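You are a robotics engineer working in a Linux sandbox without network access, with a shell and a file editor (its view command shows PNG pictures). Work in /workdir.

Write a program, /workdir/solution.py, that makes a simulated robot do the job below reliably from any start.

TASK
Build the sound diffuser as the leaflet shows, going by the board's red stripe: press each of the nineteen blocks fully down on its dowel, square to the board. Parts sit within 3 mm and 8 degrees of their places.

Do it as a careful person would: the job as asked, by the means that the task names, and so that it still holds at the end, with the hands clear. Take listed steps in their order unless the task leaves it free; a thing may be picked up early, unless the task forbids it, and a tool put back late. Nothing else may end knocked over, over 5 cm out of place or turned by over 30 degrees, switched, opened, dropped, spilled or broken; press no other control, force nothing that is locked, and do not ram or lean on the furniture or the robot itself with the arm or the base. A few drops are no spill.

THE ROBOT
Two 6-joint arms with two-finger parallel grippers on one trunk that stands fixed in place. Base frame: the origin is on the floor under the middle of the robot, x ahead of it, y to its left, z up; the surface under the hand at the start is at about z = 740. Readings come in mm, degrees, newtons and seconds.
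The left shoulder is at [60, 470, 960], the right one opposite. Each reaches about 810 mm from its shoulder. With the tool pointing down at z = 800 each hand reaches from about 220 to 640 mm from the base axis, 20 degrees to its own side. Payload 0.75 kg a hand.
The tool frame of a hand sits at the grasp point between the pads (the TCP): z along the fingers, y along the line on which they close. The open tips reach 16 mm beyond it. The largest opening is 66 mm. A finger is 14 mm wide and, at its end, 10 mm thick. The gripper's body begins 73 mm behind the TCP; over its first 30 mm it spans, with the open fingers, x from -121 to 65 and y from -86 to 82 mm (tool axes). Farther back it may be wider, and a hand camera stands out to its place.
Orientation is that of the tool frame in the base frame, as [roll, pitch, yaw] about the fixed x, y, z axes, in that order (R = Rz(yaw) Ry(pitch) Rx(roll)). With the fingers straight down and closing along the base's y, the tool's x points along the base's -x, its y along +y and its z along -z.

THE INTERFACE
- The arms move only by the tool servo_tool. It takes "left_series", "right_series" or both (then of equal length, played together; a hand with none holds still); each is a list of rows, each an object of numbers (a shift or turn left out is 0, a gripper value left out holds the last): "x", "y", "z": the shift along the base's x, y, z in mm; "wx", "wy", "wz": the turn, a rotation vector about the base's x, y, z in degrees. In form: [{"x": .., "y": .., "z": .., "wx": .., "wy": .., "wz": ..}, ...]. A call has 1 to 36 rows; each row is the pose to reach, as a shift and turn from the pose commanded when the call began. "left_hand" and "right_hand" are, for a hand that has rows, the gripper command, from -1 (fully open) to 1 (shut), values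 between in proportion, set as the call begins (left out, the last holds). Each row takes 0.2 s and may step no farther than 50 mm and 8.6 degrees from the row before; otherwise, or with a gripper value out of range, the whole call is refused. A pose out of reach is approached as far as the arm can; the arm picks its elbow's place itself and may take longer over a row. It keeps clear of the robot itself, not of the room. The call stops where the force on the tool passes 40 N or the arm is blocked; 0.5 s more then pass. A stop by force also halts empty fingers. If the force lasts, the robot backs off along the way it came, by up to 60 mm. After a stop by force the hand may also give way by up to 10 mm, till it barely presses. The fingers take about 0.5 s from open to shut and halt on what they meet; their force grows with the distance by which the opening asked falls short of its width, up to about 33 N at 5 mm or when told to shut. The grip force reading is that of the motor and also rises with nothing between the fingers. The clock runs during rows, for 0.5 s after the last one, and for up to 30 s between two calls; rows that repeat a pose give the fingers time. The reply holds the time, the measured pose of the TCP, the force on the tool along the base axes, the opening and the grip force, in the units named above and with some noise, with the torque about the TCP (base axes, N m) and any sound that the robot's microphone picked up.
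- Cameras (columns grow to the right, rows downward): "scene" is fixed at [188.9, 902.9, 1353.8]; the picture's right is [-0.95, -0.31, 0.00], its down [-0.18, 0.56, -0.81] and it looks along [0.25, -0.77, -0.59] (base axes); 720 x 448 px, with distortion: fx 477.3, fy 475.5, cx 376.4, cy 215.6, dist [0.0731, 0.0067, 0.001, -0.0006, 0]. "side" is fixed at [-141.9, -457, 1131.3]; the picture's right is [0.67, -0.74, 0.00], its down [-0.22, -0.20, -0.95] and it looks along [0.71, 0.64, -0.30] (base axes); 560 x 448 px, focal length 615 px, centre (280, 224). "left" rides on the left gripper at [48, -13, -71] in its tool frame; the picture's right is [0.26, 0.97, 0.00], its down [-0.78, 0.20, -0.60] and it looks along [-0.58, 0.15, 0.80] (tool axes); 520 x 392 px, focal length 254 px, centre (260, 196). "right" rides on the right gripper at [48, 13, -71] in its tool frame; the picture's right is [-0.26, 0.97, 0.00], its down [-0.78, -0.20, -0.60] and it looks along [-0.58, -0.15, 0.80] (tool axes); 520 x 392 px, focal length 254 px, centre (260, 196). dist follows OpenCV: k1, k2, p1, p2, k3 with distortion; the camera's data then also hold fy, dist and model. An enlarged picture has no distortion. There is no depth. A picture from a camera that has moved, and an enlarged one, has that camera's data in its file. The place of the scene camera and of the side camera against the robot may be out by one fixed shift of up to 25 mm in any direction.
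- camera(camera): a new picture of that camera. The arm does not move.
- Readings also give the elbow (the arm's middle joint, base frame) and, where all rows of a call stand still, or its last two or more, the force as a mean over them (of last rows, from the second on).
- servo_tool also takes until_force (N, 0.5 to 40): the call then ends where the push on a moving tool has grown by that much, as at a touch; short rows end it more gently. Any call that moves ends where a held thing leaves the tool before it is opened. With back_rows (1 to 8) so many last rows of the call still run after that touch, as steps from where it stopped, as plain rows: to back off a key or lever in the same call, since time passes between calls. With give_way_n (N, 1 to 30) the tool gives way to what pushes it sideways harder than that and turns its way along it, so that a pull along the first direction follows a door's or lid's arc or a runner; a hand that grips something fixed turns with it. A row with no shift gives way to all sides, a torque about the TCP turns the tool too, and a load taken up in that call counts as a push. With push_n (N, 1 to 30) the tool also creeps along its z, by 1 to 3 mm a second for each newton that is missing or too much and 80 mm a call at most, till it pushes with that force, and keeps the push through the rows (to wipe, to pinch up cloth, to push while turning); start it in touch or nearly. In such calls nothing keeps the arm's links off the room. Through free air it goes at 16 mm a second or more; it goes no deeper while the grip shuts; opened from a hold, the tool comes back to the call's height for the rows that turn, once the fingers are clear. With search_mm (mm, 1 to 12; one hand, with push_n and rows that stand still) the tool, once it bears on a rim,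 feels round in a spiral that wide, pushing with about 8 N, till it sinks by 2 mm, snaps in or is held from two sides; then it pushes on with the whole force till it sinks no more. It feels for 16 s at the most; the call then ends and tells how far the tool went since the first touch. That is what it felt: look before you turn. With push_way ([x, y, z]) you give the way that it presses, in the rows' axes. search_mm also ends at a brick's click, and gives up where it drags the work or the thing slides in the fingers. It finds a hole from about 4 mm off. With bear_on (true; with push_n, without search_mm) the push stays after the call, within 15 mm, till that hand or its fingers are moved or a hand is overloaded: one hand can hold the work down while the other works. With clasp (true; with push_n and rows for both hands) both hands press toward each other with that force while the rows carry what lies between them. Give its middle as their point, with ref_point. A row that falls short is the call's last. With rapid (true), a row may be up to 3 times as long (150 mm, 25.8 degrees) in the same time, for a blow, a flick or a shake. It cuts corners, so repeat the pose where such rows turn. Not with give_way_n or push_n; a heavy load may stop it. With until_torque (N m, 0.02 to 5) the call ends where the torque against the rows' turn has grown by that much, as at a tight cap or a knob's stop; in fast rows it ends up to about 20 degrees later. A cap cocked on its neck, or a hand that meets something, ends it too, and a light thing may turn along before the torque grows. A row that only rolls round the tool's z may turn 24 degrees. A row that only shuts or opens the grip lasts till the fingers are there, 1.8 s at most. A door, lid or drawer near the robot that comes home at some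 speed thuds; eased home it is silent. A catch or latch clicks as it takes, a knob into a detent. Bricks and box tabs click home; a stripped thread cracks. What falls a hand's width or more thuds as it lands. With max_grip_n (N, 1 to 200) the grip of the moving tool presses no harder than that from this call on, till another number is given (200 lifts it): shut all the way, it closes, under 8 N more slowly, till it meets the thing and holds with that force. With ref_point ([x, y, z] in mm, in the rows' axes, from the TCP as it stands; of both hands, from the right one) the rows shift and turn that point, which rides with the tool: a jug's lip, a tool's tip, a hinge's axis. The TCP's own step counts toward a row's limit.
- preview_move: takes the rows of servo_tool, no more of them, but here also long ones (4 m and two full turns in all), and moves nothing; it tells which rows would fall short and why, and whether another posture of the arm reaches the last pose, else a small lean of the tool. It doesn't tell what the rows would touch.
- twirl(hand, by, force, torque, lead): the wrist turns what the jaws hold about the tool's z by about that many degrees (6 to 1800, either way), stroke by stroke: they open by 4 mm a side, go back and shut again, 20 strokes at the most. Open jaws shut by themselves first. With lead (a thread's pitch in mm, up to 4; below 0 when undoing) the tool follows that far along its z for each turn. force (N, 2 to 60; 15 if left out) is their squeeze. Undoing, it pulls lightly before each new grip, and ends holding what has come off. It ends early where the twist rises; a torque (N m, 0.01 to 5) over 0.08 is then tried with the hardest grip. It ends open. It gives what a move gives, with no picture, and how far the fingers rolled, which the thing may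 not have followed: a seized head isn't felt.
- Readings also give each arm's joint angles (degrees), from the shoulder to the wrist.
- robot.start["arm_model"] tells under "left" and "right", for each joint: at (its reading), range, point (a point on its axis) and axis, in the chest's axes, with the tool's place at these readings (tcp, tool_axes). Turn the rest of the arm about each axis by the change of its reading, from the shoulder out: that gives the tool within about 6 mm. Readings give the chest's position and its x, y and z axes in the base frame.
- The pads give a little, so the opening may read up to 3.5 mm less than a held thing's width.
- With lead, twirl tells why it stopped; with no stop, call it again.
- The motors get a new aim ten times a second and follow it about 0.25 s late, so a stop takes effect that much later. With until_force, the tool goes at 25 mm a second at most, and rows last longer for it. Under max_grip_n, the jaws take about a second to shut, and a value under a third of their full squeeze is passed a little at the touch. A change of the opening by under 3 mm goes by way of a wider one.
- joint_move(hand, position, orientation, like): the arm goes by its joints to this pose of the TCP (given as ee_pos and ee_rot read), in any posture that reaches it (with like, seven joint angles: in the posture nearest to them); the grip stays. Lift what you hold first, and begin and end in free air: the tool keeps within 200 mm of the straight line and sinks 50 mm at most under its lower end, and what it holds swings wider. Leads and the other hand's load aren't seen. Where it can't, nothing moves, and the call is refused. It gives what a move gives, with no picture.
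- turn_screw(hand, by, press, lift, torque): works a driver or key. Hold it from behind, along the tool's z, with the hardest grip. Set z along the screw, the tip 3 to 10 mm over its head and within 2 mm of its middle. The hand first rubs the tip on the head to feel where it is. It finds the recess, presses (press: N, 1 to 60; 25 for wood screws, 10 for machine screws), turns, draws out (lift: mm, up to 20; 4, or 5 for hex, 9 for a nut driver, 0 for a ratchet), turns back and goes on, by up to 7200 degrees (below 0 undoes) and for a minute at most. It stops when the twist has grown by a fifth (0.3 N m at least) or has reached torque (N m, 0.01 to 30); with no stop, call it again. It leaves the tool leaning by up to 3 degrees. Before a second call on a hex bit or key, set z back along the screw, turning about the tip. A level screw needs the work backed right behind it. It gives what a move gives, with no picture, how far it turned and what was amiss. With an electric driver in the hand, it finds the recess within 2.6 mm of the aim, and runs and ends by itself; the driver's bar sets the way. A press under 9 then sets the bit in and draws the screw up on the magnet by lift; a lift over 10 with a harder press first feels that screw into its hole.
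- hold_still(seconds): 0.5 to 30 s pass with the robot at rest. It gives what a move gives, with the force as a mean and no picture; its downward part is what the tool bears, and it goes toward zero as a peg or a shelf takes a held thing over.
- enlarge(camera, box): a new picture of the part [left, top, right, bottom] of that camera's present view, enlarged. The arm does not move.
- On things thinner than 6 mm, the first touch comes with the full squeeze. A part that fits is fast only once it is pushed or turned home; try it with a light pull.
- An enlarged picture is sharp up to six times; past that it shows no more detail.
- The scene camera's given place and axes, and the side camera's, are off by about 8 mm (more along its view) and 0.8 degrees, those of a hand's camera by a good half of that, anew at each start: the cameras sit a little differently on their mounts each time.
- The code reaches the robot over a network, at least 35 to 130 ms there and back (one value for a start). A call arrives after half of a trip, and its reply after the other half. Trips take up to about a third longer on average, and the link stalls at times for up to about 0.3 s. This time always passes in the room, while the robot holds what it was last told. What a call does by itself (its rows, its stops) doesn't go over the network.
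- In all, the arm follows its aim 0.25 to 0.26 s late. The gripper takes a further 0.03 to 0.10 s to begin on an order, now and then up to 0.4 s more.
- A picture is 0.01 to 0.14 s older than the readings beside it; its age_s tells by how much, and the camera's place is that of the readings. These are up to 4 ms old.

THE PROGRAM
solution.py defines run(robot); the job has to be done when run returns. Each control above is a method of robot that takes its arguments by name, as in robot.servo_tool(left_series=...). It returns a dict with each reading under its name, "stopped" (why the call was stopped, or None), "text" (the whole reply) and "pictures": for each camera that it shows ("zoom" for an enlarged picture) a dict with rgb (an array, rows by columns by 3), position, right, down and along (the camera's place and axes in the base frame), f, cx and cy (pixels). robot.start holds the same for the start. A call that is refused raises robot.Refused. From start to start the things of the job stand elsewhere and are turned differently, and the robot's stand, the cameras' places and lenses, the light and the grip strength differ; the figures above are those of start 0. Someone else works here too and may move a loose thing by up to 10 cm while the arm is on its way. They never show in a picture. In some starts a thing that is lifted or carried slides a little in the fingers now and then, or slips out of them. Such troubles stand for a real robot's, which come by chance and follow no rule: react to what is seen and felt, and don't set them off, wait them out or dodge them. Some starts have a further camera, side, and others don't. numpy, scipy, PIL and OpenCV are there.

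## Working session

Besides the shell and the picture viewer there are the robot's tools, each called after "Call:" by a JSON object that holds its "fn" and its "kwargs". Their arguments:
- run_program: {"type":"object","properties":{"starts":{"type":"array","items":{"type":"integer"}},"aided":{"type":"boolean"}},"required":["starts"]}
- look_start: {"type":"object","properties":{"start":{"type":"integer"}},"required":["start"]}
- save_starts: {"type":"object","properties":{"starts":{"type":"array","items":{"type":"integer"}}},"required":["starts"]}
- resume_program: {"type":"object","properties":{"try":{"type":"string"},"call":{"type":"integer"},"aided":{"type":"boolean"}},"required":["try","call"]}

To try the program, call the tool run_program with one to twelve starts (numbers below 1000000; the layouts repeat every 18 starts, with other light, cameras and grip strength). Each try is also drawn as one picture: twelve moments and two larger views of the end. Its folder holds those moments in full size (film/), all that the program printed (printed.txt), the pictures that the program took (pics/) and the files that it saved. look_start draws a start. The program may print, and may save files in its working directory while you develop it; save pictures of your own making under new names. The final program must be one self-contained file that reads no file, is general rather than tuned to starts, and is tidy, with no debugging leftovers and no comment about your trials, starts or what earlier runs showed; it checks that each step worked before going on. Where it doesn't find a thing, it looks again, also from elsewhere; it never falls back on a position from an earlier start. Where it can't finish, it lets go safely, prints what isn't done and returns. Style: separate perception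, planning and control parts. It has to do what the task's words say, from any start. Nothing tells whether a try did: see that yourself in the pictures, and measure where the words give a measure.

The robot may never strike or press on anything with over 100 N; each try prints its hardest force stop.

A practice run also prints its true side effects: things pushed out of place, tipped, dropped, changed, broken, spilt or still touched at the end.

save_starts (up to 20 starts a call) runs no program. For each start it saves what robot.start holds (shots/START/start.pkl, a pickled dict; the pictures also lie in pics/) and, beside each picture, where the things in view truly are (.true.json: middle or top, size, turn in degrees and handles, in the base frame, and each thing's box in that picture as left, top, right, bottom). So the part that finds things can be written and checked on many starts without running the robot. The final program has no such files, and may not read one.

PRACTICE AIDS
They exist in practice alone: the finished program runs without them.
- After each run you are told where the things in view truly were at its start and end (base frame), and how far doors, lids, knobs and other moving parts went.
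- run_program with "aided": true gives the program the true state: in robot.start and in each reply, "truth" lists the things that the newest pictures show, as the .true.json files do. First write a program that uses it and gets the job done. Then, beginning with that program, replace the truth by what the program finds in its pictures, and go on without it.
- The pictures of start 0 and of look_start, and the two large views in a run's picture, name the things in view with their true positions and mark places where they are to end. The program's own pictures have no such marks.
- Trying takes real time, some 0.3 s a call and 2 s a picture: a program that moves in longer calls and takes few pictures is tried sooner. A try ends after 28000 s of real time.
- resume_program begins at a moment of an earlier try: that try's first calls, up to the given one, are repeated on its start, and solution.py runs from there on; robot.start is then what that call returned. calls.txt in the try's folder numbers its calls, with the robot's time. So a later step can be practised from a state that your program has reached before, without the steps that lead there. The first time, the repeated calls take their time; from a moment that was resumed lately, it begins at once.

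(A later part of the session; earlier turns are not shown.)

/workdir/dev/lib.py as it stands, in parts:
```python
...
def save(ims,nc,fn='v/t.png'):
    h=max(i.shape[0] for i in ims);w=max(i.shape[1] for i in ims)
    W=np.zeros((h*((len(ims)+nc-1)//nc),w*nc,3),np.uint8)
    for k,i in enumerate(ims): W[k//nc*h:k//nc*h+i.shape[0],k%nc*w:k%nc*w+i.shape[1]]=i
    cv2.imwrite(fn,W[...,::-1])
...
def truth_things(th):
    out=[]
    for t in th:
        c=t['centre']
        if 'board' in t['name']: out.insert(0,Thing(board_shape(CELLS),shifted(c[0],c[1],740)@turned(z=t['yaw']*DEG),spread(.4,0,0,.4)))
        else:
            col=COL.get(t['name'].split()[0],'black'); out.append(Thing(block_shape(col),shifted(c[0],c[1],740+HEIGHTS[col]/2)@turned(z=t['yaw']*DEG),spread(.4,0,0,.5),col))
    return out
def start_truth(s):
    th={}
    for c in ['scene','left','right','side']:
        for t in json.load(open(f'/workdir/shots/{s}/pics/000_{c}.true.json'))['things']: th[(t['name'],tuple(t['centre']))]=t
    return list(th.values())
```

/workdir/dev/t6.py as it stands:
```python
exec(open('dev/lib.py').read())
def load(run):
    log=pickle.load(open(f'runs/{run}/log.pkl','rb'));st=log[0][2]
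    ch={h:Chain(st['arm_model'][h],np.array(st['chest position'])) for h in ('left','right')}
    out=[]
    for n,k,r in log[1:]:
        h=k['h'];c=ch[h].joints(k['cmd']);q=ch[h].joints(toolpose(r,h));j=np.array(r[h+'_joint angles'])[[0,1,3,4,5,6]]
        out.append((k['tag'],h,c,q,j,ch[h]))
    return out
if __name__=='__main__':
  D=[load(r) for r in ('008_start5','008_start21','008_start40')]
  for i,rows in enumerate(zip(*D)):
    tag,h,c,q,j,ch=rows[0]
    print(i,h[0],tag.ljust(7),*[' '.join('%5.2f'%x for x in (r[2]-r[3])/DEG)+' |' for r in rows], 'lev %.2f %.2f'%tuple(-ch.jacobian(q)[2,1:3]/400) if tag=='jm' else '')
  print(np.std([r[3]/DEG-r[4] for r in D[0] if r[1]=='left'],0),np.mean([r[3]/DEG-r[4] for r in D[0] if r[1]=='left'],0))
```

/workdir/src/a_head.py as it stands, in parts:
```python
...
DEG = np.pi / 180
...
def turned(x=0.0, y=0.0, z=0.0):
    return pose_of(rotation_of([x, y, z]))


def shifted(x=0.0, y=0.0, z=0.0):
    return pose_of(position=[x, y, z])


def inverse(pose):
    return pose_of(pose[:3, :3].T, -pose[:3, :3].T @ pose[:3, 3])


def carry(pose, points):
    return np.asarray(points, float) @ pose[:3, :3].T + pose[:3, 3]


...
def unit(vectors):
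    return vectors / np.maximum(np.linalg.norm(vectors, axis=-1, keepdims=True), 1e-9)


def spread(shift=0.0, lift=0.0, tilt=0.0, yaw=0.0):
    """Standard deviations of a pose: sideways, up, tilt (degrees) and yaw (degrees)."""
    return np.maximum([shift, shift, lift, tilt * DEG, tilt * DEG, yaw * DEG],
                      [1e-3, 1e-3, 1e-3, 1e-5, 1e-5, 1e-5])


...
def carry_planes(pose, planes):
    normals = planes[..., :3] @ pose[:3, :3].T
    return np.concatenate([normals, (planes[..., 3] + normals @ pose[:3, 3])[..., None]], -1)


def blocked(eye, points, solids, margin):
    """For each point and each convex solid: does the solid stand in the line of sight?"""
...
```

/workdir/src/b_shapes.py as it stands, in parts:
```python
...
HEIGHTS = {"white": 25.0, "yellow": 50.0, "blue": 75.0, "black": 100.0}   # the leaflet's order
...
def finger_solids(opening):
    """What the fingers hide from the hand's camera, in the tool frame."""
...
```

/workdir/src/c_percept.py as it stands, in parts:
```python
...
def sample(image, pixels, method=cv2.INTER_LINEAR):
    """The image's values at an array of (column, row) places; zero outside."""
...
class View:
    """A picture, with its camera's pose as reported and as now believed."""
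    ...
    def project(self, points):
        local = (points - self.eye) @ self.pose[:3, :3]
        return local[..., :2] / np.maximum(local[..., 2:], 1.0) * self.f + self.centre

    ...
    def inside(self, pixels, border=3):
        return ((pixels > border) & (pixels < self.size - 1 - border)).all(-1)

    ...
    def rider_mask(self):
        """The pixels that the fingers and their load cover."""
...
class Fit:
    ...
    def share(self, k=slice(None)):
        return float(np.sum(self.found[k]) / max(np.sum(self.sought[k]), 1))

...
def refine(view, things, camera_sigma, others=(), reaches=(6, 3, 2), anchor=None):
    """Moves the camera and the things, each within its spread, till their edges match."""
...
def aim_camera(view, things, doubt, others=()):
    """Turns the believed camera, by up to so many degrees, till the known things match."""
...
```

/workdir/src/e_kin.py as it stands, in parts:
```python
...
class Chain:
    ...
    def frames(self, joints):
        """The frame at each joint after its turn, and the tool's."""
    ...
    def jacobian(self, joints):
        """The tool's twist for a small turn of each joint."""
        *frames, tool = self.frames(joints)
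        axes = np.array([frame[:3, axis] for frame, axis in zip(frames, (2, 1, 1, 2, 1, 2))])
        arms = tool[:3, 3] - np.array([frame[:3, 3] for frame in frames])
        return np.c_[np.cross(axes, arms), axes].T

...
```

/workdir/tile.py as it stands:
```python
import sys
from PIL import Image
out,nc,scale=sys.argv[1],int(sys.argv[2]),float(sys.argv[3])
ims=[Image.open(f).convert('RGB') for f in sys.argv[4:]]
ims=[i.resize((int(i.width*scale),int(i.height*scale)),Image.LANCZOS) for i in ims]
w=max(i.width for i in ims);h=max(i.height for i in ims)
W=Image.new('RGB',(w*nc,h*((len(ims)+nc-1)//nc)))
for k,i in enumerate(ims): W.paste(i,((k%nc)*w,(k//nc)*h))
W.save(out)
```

View /workdir/v/t.png

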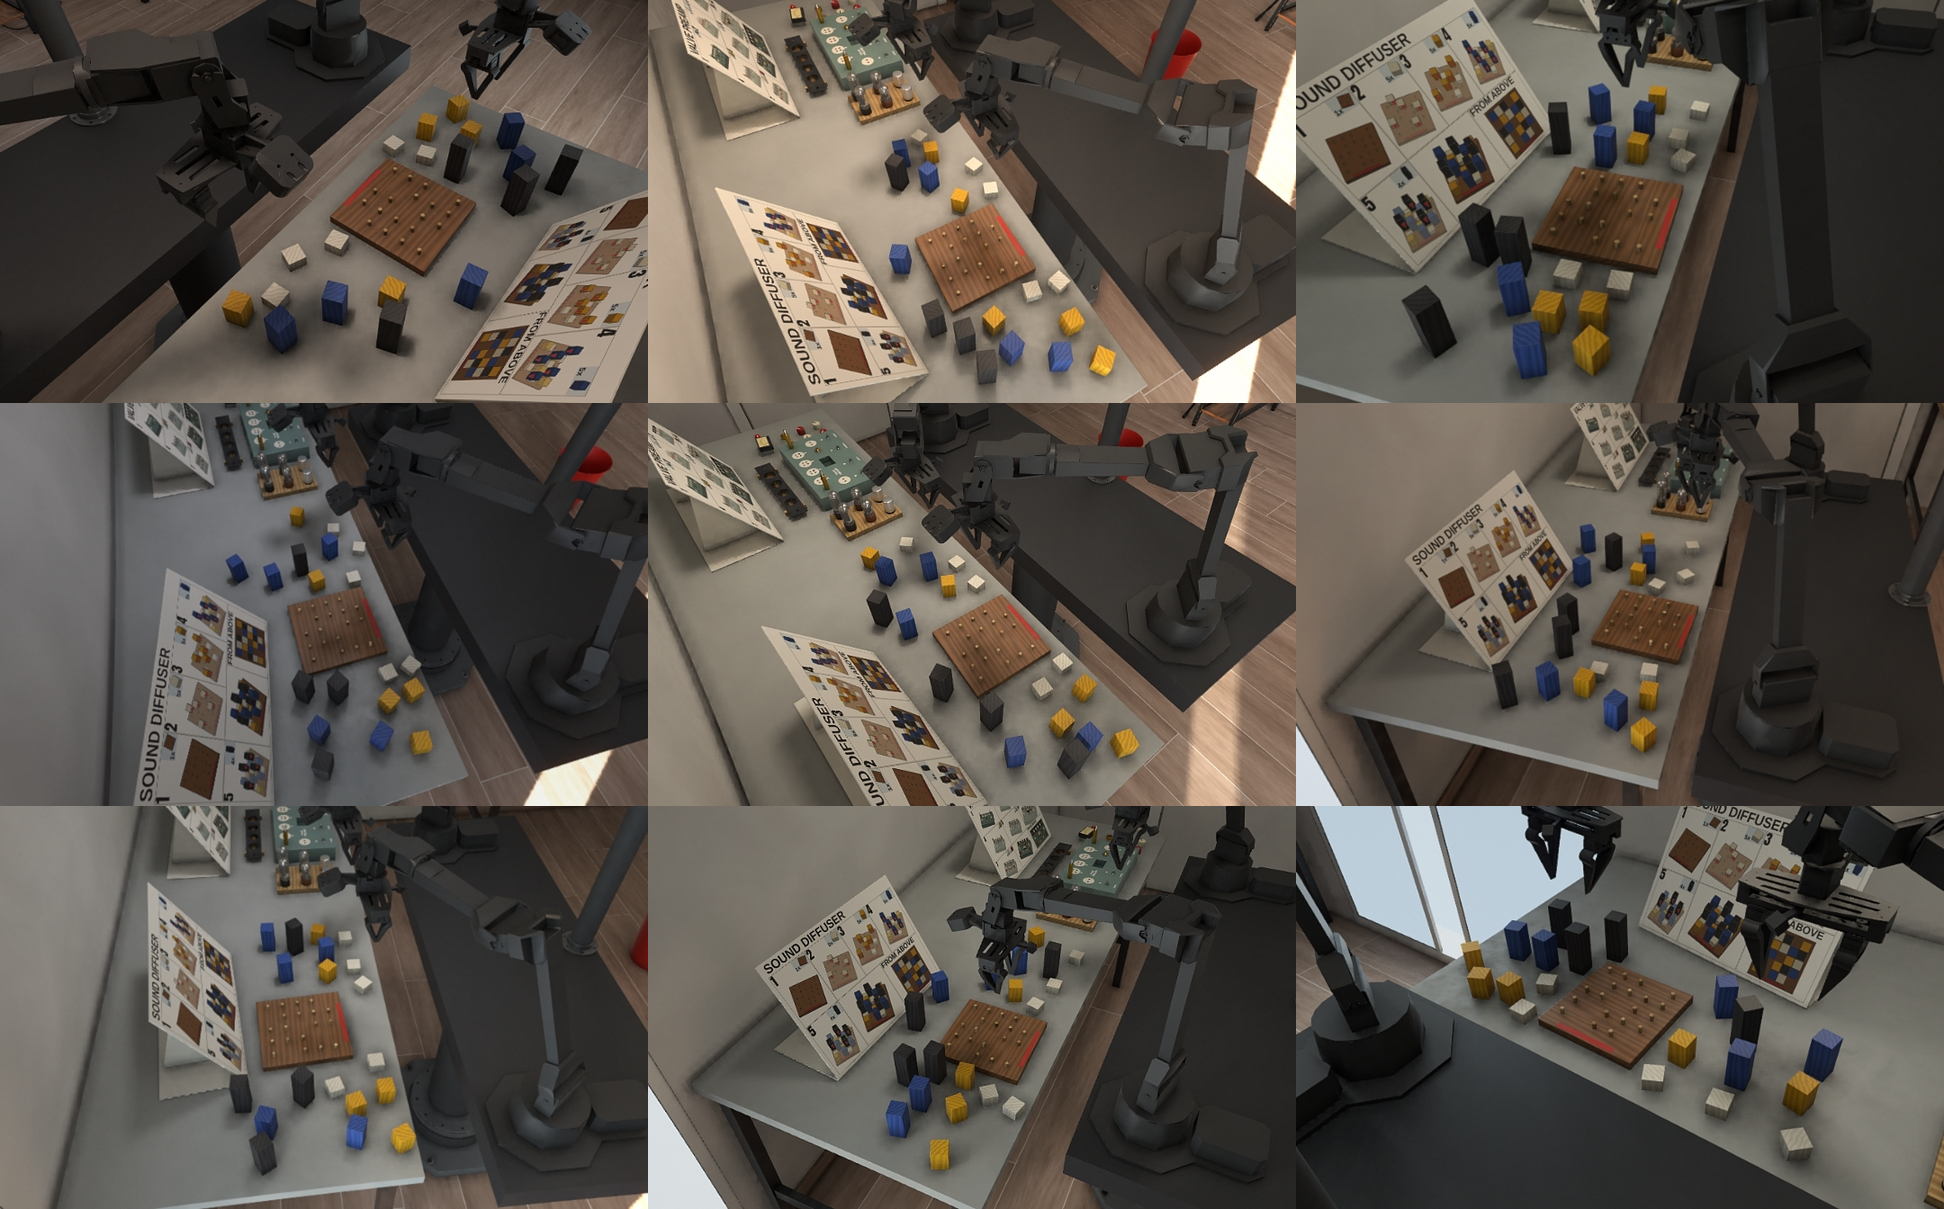

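View /workdir/v/t2.png

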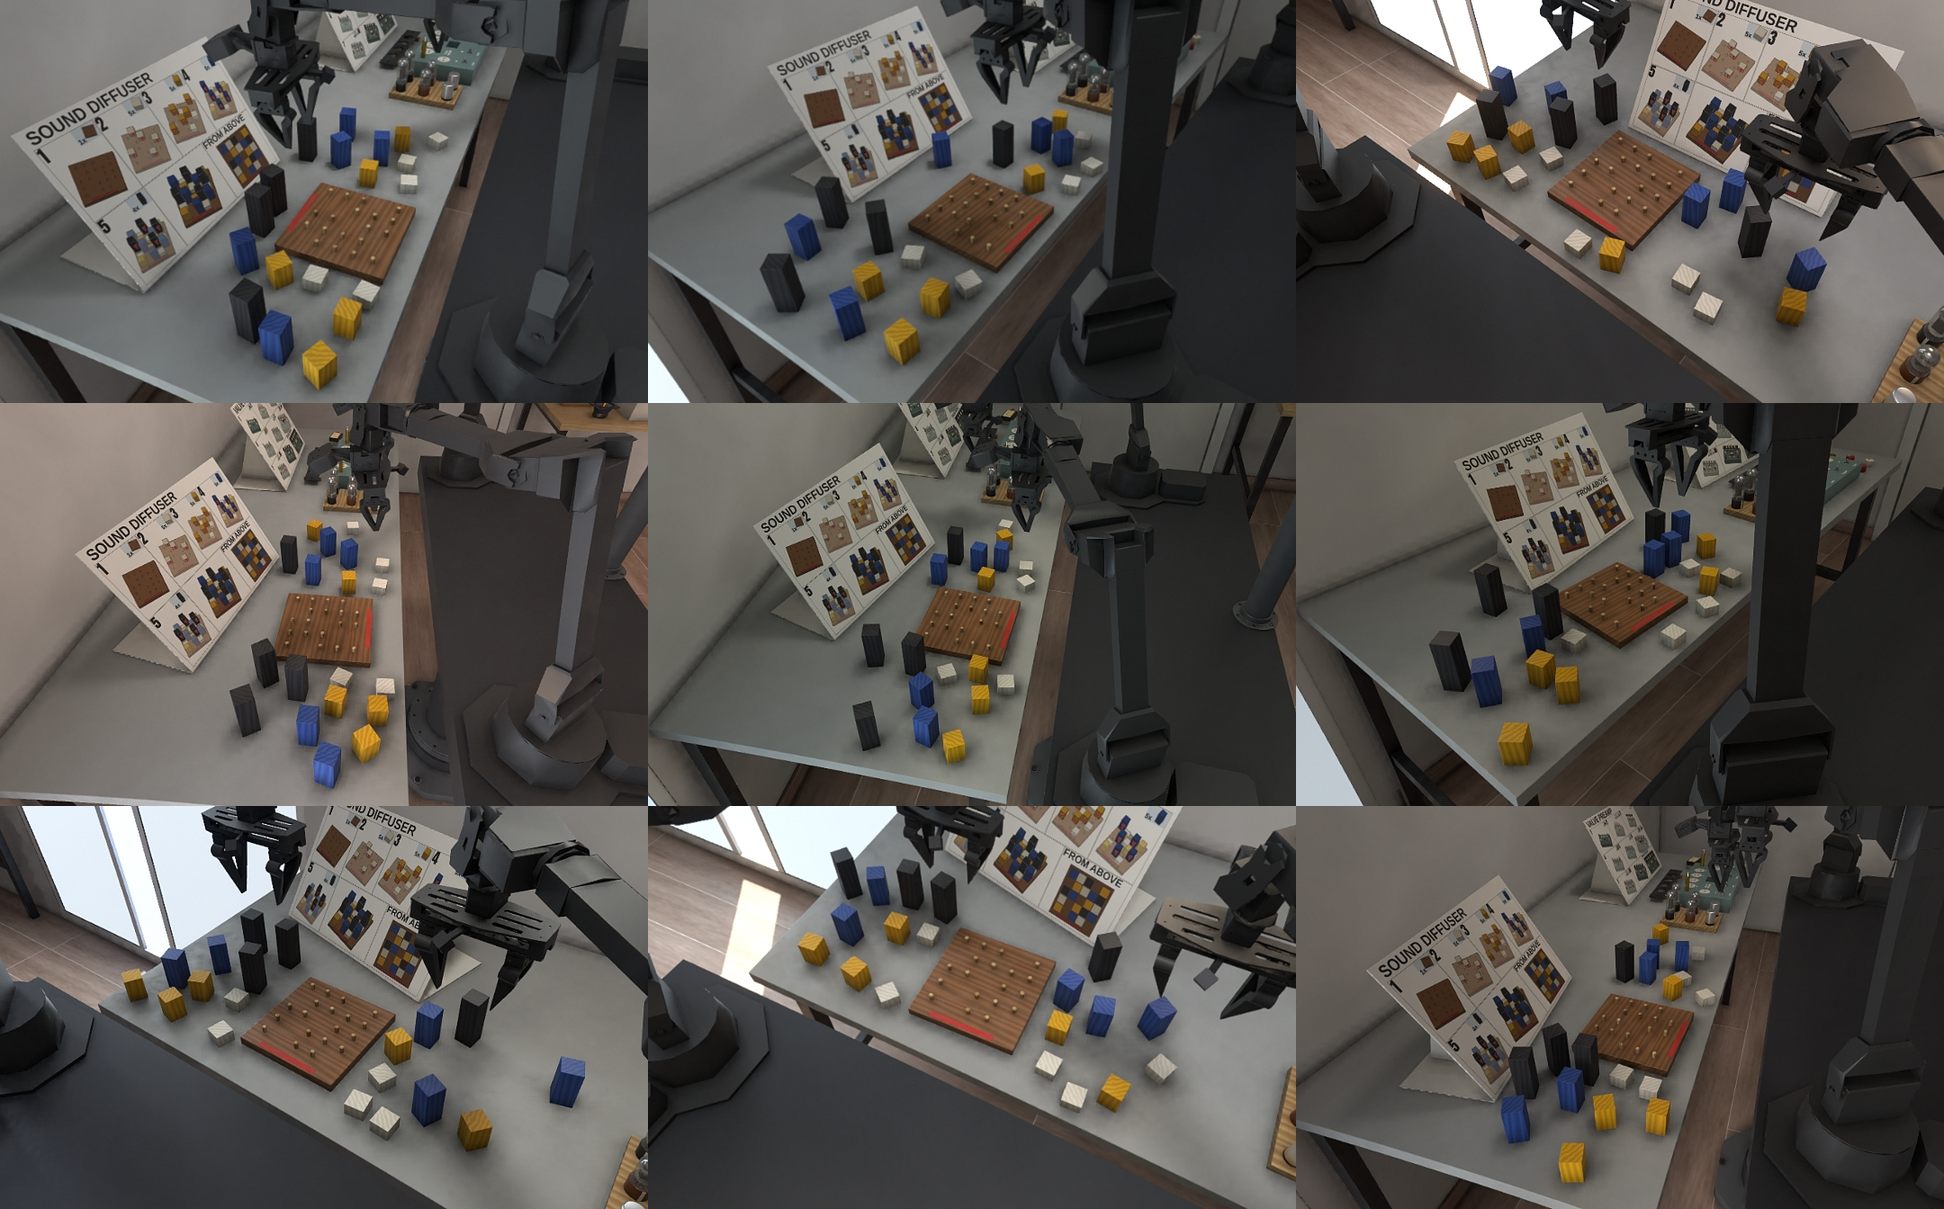

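```bash
cd /workdir && python3 tile.py v/t.png 4 0.9 shots/{1,2,4,6,9,12,13,16}/pics/000_left.png shots/{2,4,12,14}/pics/000_right.png
cat > dev/t8.py <<'E'
__name__='x';exec(open('dev/t6.py').read())
rows=[]
for run in ('008_start5','008_start21','008_start40'):
    log=pickle.load(open(f'runs/{run}/log.pkl','rb'))
    for (tag,h,c,q,j,ch),(n,k,r) in zip(load(run),log[1:]):
        w=np.r_[r[h+'_contact_force'],np.array(r[h+'_wrist_torque'])*1000]
        fr=ch.frames(q); u=np.array([np.cos(q[0]),np.sin(q[0]),0])
        e=(fr[2][:3,3]-fr[1][:3,3])@u; w_=(fr[4][:3,3]-fr[2][:3,3])@u; t=(fr[6][:3,3]-fr[4][:3,3])@u
        rows.append((ch.jacobian(q).T@w/1000,(c-q)/DEG,[e/100,w_/100,t/100],-ch.jacobian(q)[2]/100))
tau,lag,F,LV=map(np.array,zip(*rows))
for j in range(6):
    X=np.c_[lag[:,j],F if j in (1,2) else LV[:,j]];b=np.linalg.lstsq(X,tau[:,j],rcond=None)[0]
    print(j,b,b[0]/DEG,(tau[:,j]-X@b).std(),tau[:,j].std())
print(ch.limits/DEG)
E
python3 dev/t8.py
```

```text
0 [-0.56  0.  ] -31.855998093998696 0.32714115056608273 0.3456102043490021
1 [-0.12 -0.11  0.09  2.86] -6.674867468618725 0.9204147758879256 1.0232969021204688
2 [-4.08 -0.02 -0.69  1.93] -233.6091516226093 1.7900507982916853 2.4831186005400228
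3 [-0.24  0.02] -13.676165487782326 0.12165642124887736 0.13166921461969042
4 [-2.72  1.26] -156.04185992211828 1.76764565250186 1.9550425281211294
5 [-0.08  0.  ] -4.453995683739781 0.03380348256122489 0.03722081415537494
[[-175.  175.]
 [-104.   70.]
 [   2.  178.]
 [-175.  175.]
 [-105.  126.]
 [-175.  175.]]
```

View /workdir/v/t.png

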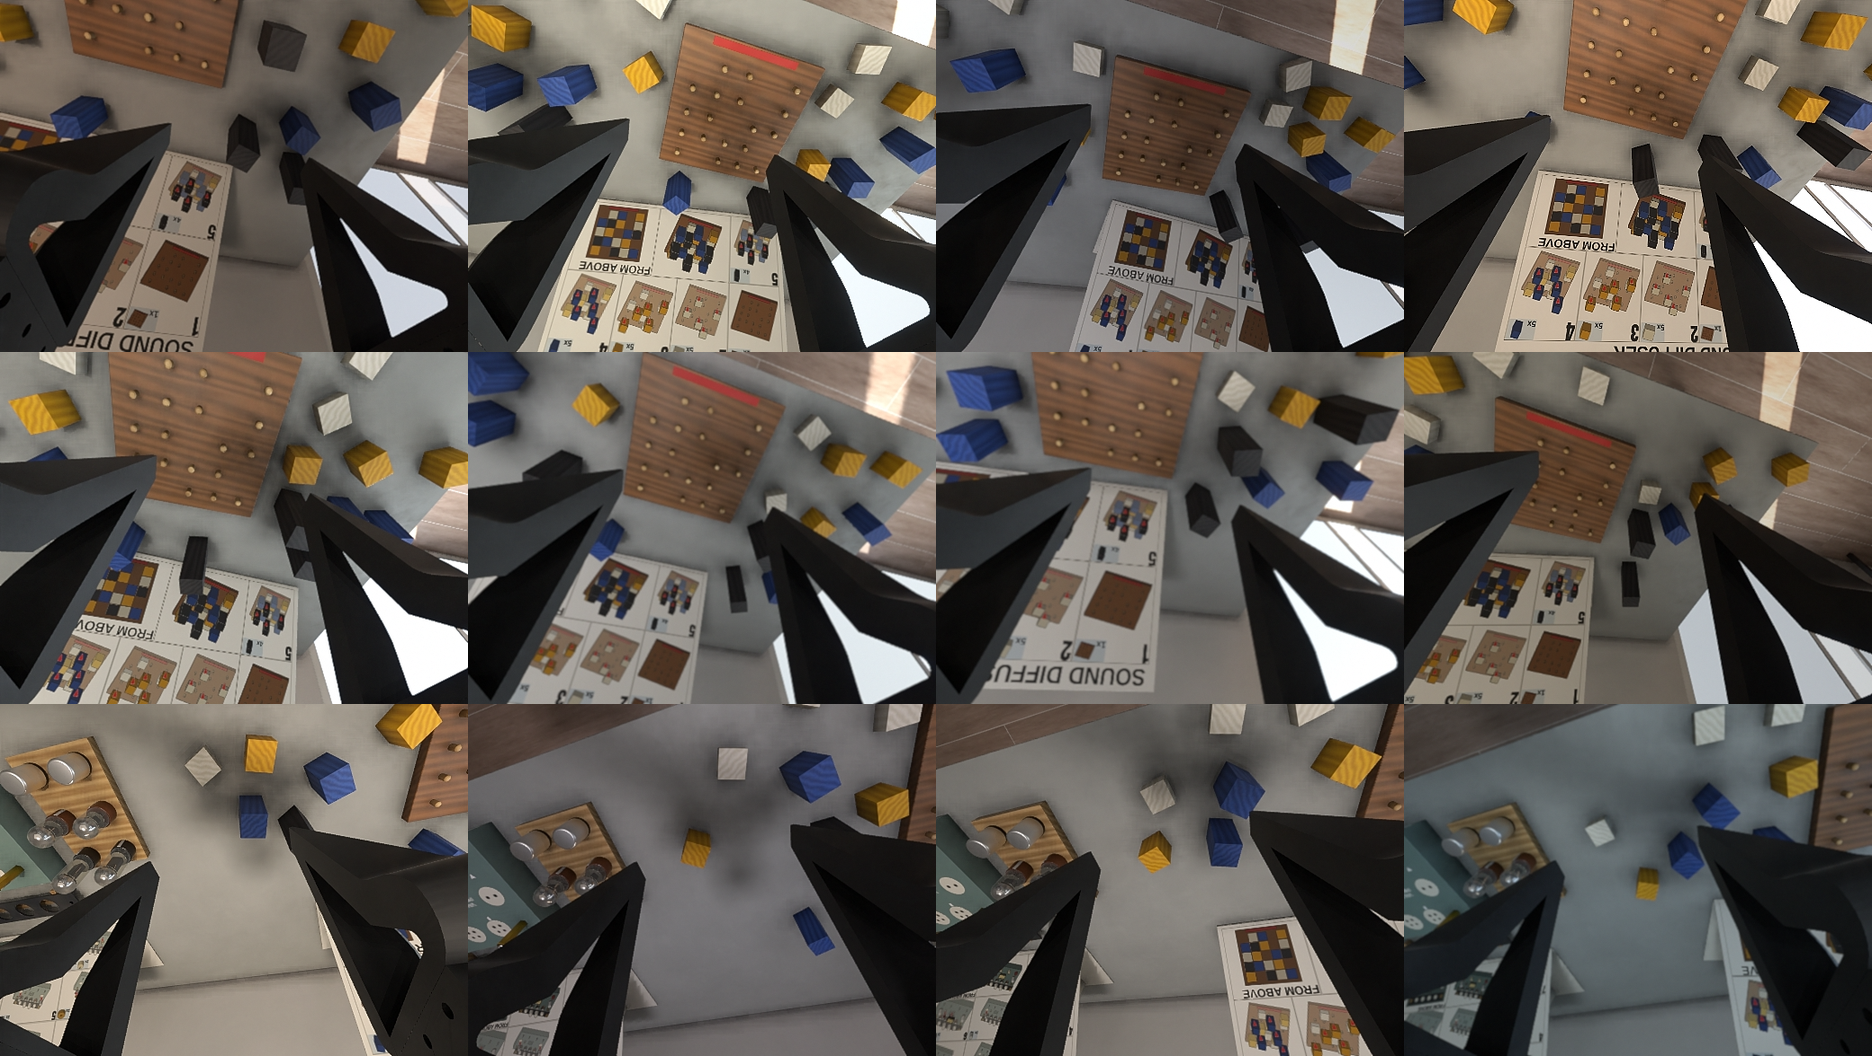

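```bash
cd /workdir && cat dev/t1.py; ls runs/005_start2/pics | head -40; python3 - <<'E'
import pickle
s=pickle.load(open('shots/0/start.pkl','rb'));p=s['pictures']['scene'];print({k:v for k,v in p.items() if k!='rgb'})
E
python3 - <<'E'
import cv2
im=cv2.imread('/workdir/shots/14/pics/000_scene.png');print(im.shape)
c=cv2.resize(im[40:320,60:340],None,fx=3.5,fy=3.5,interpolation=cv2.INTER_CUBIC);cv2.imwrite('/workdir/v/t.png',c)
E
```

```text
exec(open('dev/lib.py').read())
ims=[];data=[]
for s in range(18):
    r=pickle.load(open(f'shots/{s}/start.pkl','rb'))
    for h in ('left','right'):
        t0=time.time()
        v=View(r['pictures'][h]);T=toolpose(r,h);nom=inverse(T)@v.reported
        m,q=calibrate_mount(v,nom,r[h+'_width']);t1=time.time()
        v.riders=carry_planes(inverse(m),finger_solids(r[h+'_width']));v.pose=T@m
        th=truth_things(start_truth(s))
        aim_camera(v,th,40);t2=time.time()
        f=refine(v,th,spread(10,10,3,3),reaches=(10,6,3,2))
        print(s,h[0],twist_between(nom,m)[:3],round(q,2),twist_between(T,v.pose@inverse(m))/[1,1,1,DEG,DEG,DEG],round(f.share(),2),f.sought.sum(),np.diff([t0,t1,t2,time.time()]))
        ims.append(draw(v,th));data.append((s,h,v.pose,m))
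pickle.dump(data,open('dev/startposes.pkl','wb'))
save(ims[:9],3)
000_left.json
000_left.png
000_right.json
000_right.png
000_scene.json
000_scene.png
000_side.json
000_side.png
006_right.json
006_right.png
007_zoom.json
007_zoom.png
008_zoom.json
008_zoom.png
010_right.json
010_right.png
011_zoom.json
011_zoom.png
012_zoom.json
012_zoom.png
015_right.json
015_right.png
016_zoom.json
016_zoom.png
017_zoom.json
017_zoom.png
021_zoom.json
021_zoom.png
023_zoom.json
023_zoom.png
027_left.json
027_left.png
028_zoom.json
028_zoom.png
030_left.json
030_left.png
031_zoom.json
031_zoom.png
033_left.json
033_left.png
{'position': array([ 188.9,  902.9, 1353.8]), 'right': array([-0.9506, -0.3106,  0.    ]), 'down': array([-0.1824,  0.5584, -0.8093]), 'along': array([ 0.2513, -0.7693, -0.5874]), 'f': 477.3, 'cx': 376.4, 'cy': 215.6, 'fy': 475.5, 'dist': array([ 0.0731,  0.0067,  0.001 , -0.0006,  0.    ]), 'model': 'radial', 'age_s': 0.079}
(448, 720, 3)
```

View /workdir/v/t.png

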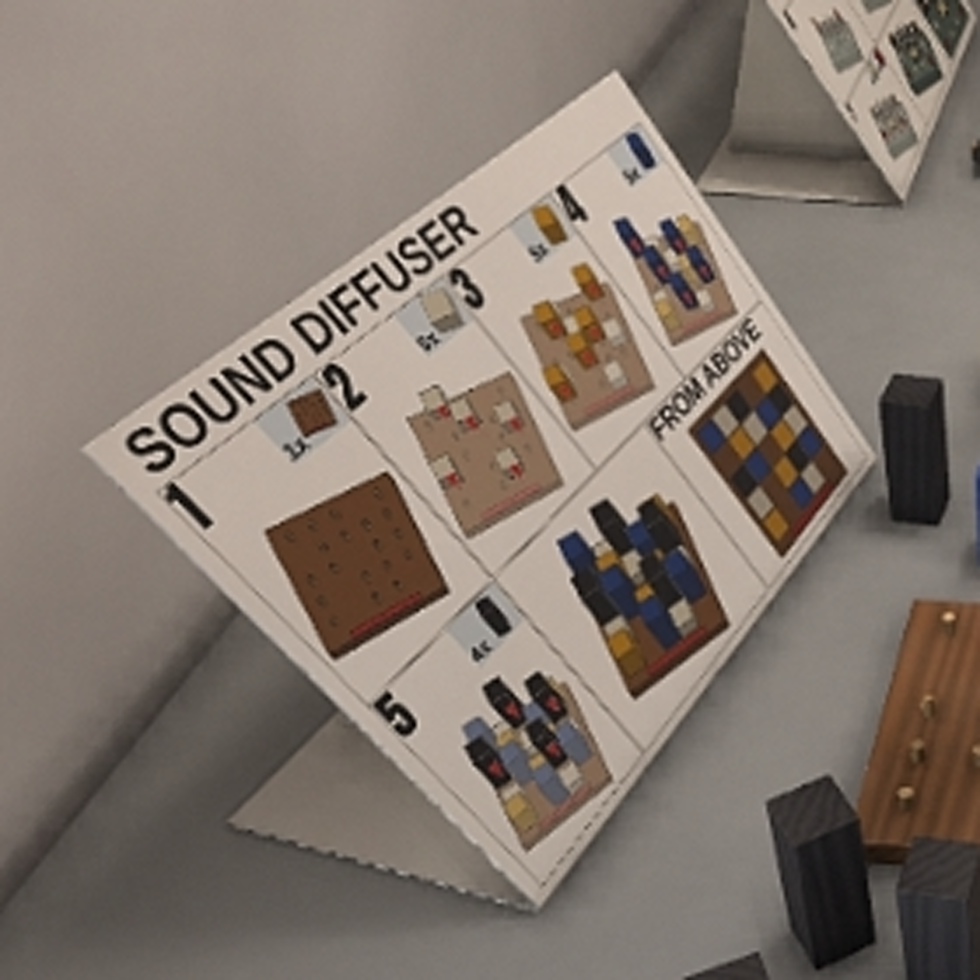

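```bash
cd /workdir && cat > dev/t9.py <<'E'
exec(open('dev/lib.py').read())
from scipy.optimize import least_squares
def scene_view(s):
    p=dict(pickle.load(open(f'shots/{s}/start.pkl','rb'))['pictures']['scene'])
    K=np.array([[p['f'],0,p['cx']-.5],[0,p['fy'],p['cy']-.5],[0,0,1]]);K2=K.copy();K2[1,1]=p['f']
    p['rgb']=cv2.undistort(p['rgb'],K,p['dist'],None,K2)
    v=View(p);th=truth_things(start_truth(s));aim_camera(v,th,5);f=refine(v,th,spread(20,20,1,1),reaches=(10,6,3,2))
    return v,K,K2,p['dist'],f
if __name__=='__main__':
    v,K,K2,d,f=scene_view(14);print(f.share())
    px=(np.array([(80,447),(614,68),(877,461),(537,911)])+.5)/3.5-.5+[60,40]
    px=cv2.undistortPoints(px[:,None].astype(float),K,d,P=K2)[:,0]
    def P(p): return shifted(p[0],p[1],741)@turned(z=p[2])@turned(x=p[3])
    def res(p): return (v.project(carry(P(p),[[-p[4]/2,p[5],0],[p[4]/2,p[5],0],[p[4]/2,0,0],[-p[4]/2,0,0]]))-px).ravel()
    r=least_squares(res,[600,200,-np.pi/2,1,390,270]);p=r.x;print(p,p[2:4]/DEG,r.fun)
    g=np.stack(np.meshgrid(np.arange(-210,210,.4),np.arange(290,-10,-.4),[0]),-1)[:,:,0]
    im=sample(v.rgb,v.project(carry(P(p),g)),cv2.INTER_CUBIC).clip(0,255).astype(np.uint8)
    save([im],1)
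E
python3 dev/t9.py
```

```text
0.8313406051927057
[627.12 123.4   -1.8    1.06 421.55 305.11] [-102.93   60.45] [-0.17 -0.08  0.22  0.15 -0.23 -0.05  0.19  0.01]
```

View /workdir/v/t.png

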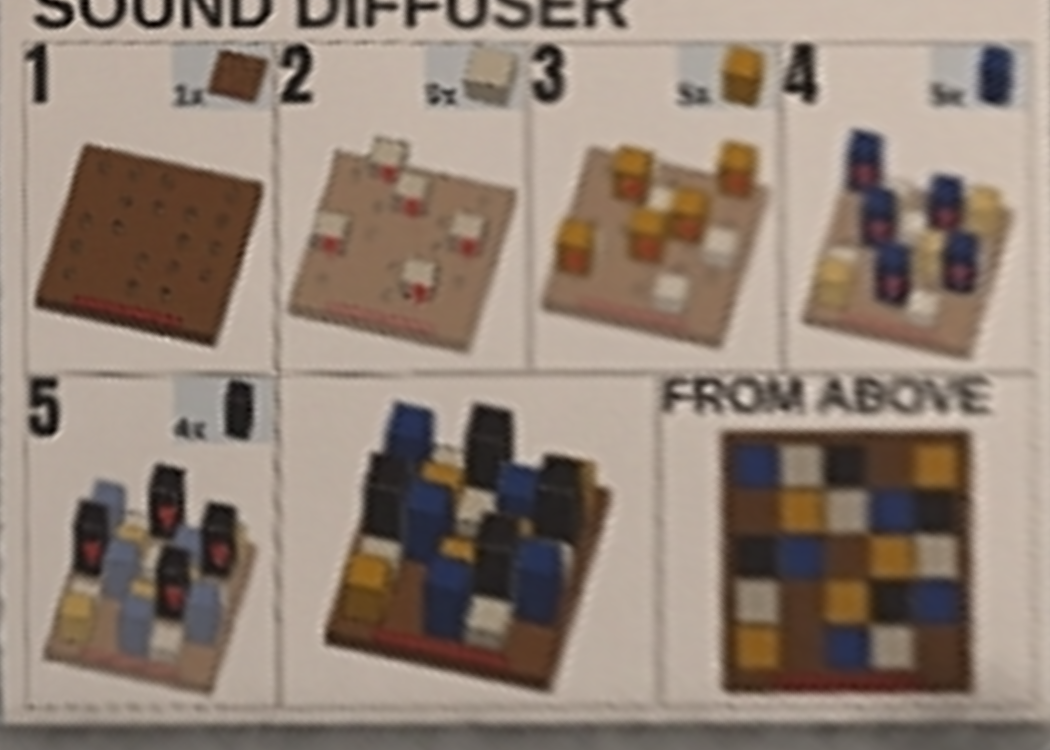

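```bash
cd /workdir && cat > dev/t10.py <<'E'
exec(open('dev/lib.py').read())
from collections import defaultdict
S=defaultdict(list)
for s,h,P,m in pickle.load(open('dev/startposes.pkl','rb')):
    r=pickle.load(open(f'shots/{s}/start.pkl','rb'));v=View(r['pictures'][h]);v.pose=P
    v.riders=carry_planes(inverse(m),finger_solids(66));th=truth_things(start_truth(s))
    g=np.stack(np.meshgrid(np.arange(320,600,8.),np.arange(-250,550,8.),[740.]),-1).reshape(-1,3)
    px=v.project(g);ok=v.inside(px)&(sample(v.rider_mask(),px)<.1);c=sample(v.rgb,px[ok]);c=c[np.ptp(c,axis=1)<.35*c.max(1)]
    grey=np.median(c,0)
    sol=np.concatenate([t.solids for t in th]+[carry_planes(v.pose,v.riders)])
    def add(name,p):
        p=np.array(p,float);px=v.project(p);ok=v.inside(px,6)&~blocked(v.eye,p+3*unit(v.eye-p),sol,0).any(1)&(sample(v.rider_mask(),px)<.01)
        if ok.sum(): S[name]+=list(sample(cv2.GaussianBlur(v.rgb,(0,0),1),px[ok])/grey)
    S['table']+=list(c[::10]/grey)
    fl=np.stack(np.meshgrid(np.arange(150,225,8.),np.arange(-250,550,8.),[740.]),-1).reshape(-1,3);add('floor',fl)
    for t in th:
        if t.colour:
            H=HEIGHTS[t.colour]/2
            add(t.colour+' top',carry(t.pose,[(x,y,H) for x in(-9,0,9) for y in (-9,0,9)]))
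            add(t.colour+' side',carry(t.pose,[(x,y,z) for x,y in((17,0),(-17,0),(0,17),(0,-17)) for z in (-H/2,0,H/2)]))
        else:
            add('board',carry(t.pose,[(x,y,18) for x in np.arange(-90,91,36) for y in np.arange(-50,95,36)]))
            add('red',carry(t.pose,[(x,-96.5,18) for x in np.arange(-50,51,10)]))
for k,a in sorted(S.items()):
    a=np.array(a)+1e-3;q=[2,10,50,90,98]
    print(k.ljust(12),len(a),'v',np.percentile(a.max(1),q),'g/r',np.percentile(a[:,1]/a[:,0],q),'b/r',np.percentile(a[:,2]/a[:,0],q))
log=pickle.load(open('runs/007_start5/log.pkl','rb'))
for n,k,r in log:
    if n=='camera':
        c=r['pictures']['left']['rgb'][:150].reshape(-1,3).astype(float);c=c[(np.ptp(c,axis=1)<.15*c.max(1))&(c.max(1)>70)];print(np.median(c,0).astype(int),end='')
E
python3 dev/t10.py
```

```text
blue side    415 v [0.33 0.4  0.55 0.77 1.03] g/r [1.03 1.09 1.3  1.45 1.52] b/r [1.13 1.45 2.26 2.72 2.94]
blue top     552 v [0.62 0.75 1.1  1.28 1.47] g/r [1.11 1.22 1.34 1.44 1.51] b/r [1.61 1.91 2.4  2.68 2.9 ]
board        566 v [0.64 0.78 0.96 1.13 1.24] g/r [0.69 0.71 0.73 0.77 0.99] b/r [0.48 0.5  0.55 0.63 0.99]
floor        1181 v [0.35 0.52 1.18 2.36 2.56] g/r [0.82 0.83 0.87 1.04 1.06] b/r [0.74 0.75 0.82 1.05 1.15]
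red          145 v [0.89 0.98 1.42 1.7  1.75] g/r [0.31 0.32 0.36 0.72 0.73] b/r [0.29 0.31 0.34 0.54 0.57]
table        4203 v [0.2  0.65 1.01 1.21 1.46] g/r [0.88 0.97 1.   1.02 1.05] b/r [0.8  0.94 1.   1.04 1.08]
white side   432 v [0.44 0.53 0.75 1.07 1.67] g/r [0.9  0.93 0.96 1.   1.01] b/r [0.79 0.83 0.9  0.96 1.  ]
white top    724 v [0.92 1.15 1.51 1.78 1.87] g/r [0.95 0.96 0.97 0.99 1.01] b/r [0.88 0.9  0.92 0.95 0.97]
yellow side  477 v [0.5  0.58 0.76 0.99 1.22] g/r [0.66 0.69 0.73 0.79 0.83] b/r [0.09 0.13 0.23 0.42 0.57]
yellow top   698 v [1.06 1.3  1.53 1.73 1.81] g/r [0.71 0.72 0.75 0.78 0.79] b/r [0.16 0.19 0.26 0.33 0.38]
[159 157 151][116 114 110][144 144 141][122 121 117][126 126 123][118 117 113][120 120 116][131 131 127][126 126 121][127 127 122][133 133 128][127 126 121][129 129 126][140 138 133][136 133 127][137 135 127][125 124 121][128 128 124][125 125 121][130 129 125][158 151 138][119 119 117][152 151 145][145 143 137][154 153 148][133 132 129][135 134 130][138 137 132][136 135 130][126 125 121][124 124 120][120 120 117][127 126 122][136 136 133][117 115 111][113 111 107][110 108 104][109 106 103][110 108 104][127 127 125][148 147 142][141 140 135][160 160 155][137 137 133][125 125 121][130 129 126][145 144 140][106 104 101][130 130 126]
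```

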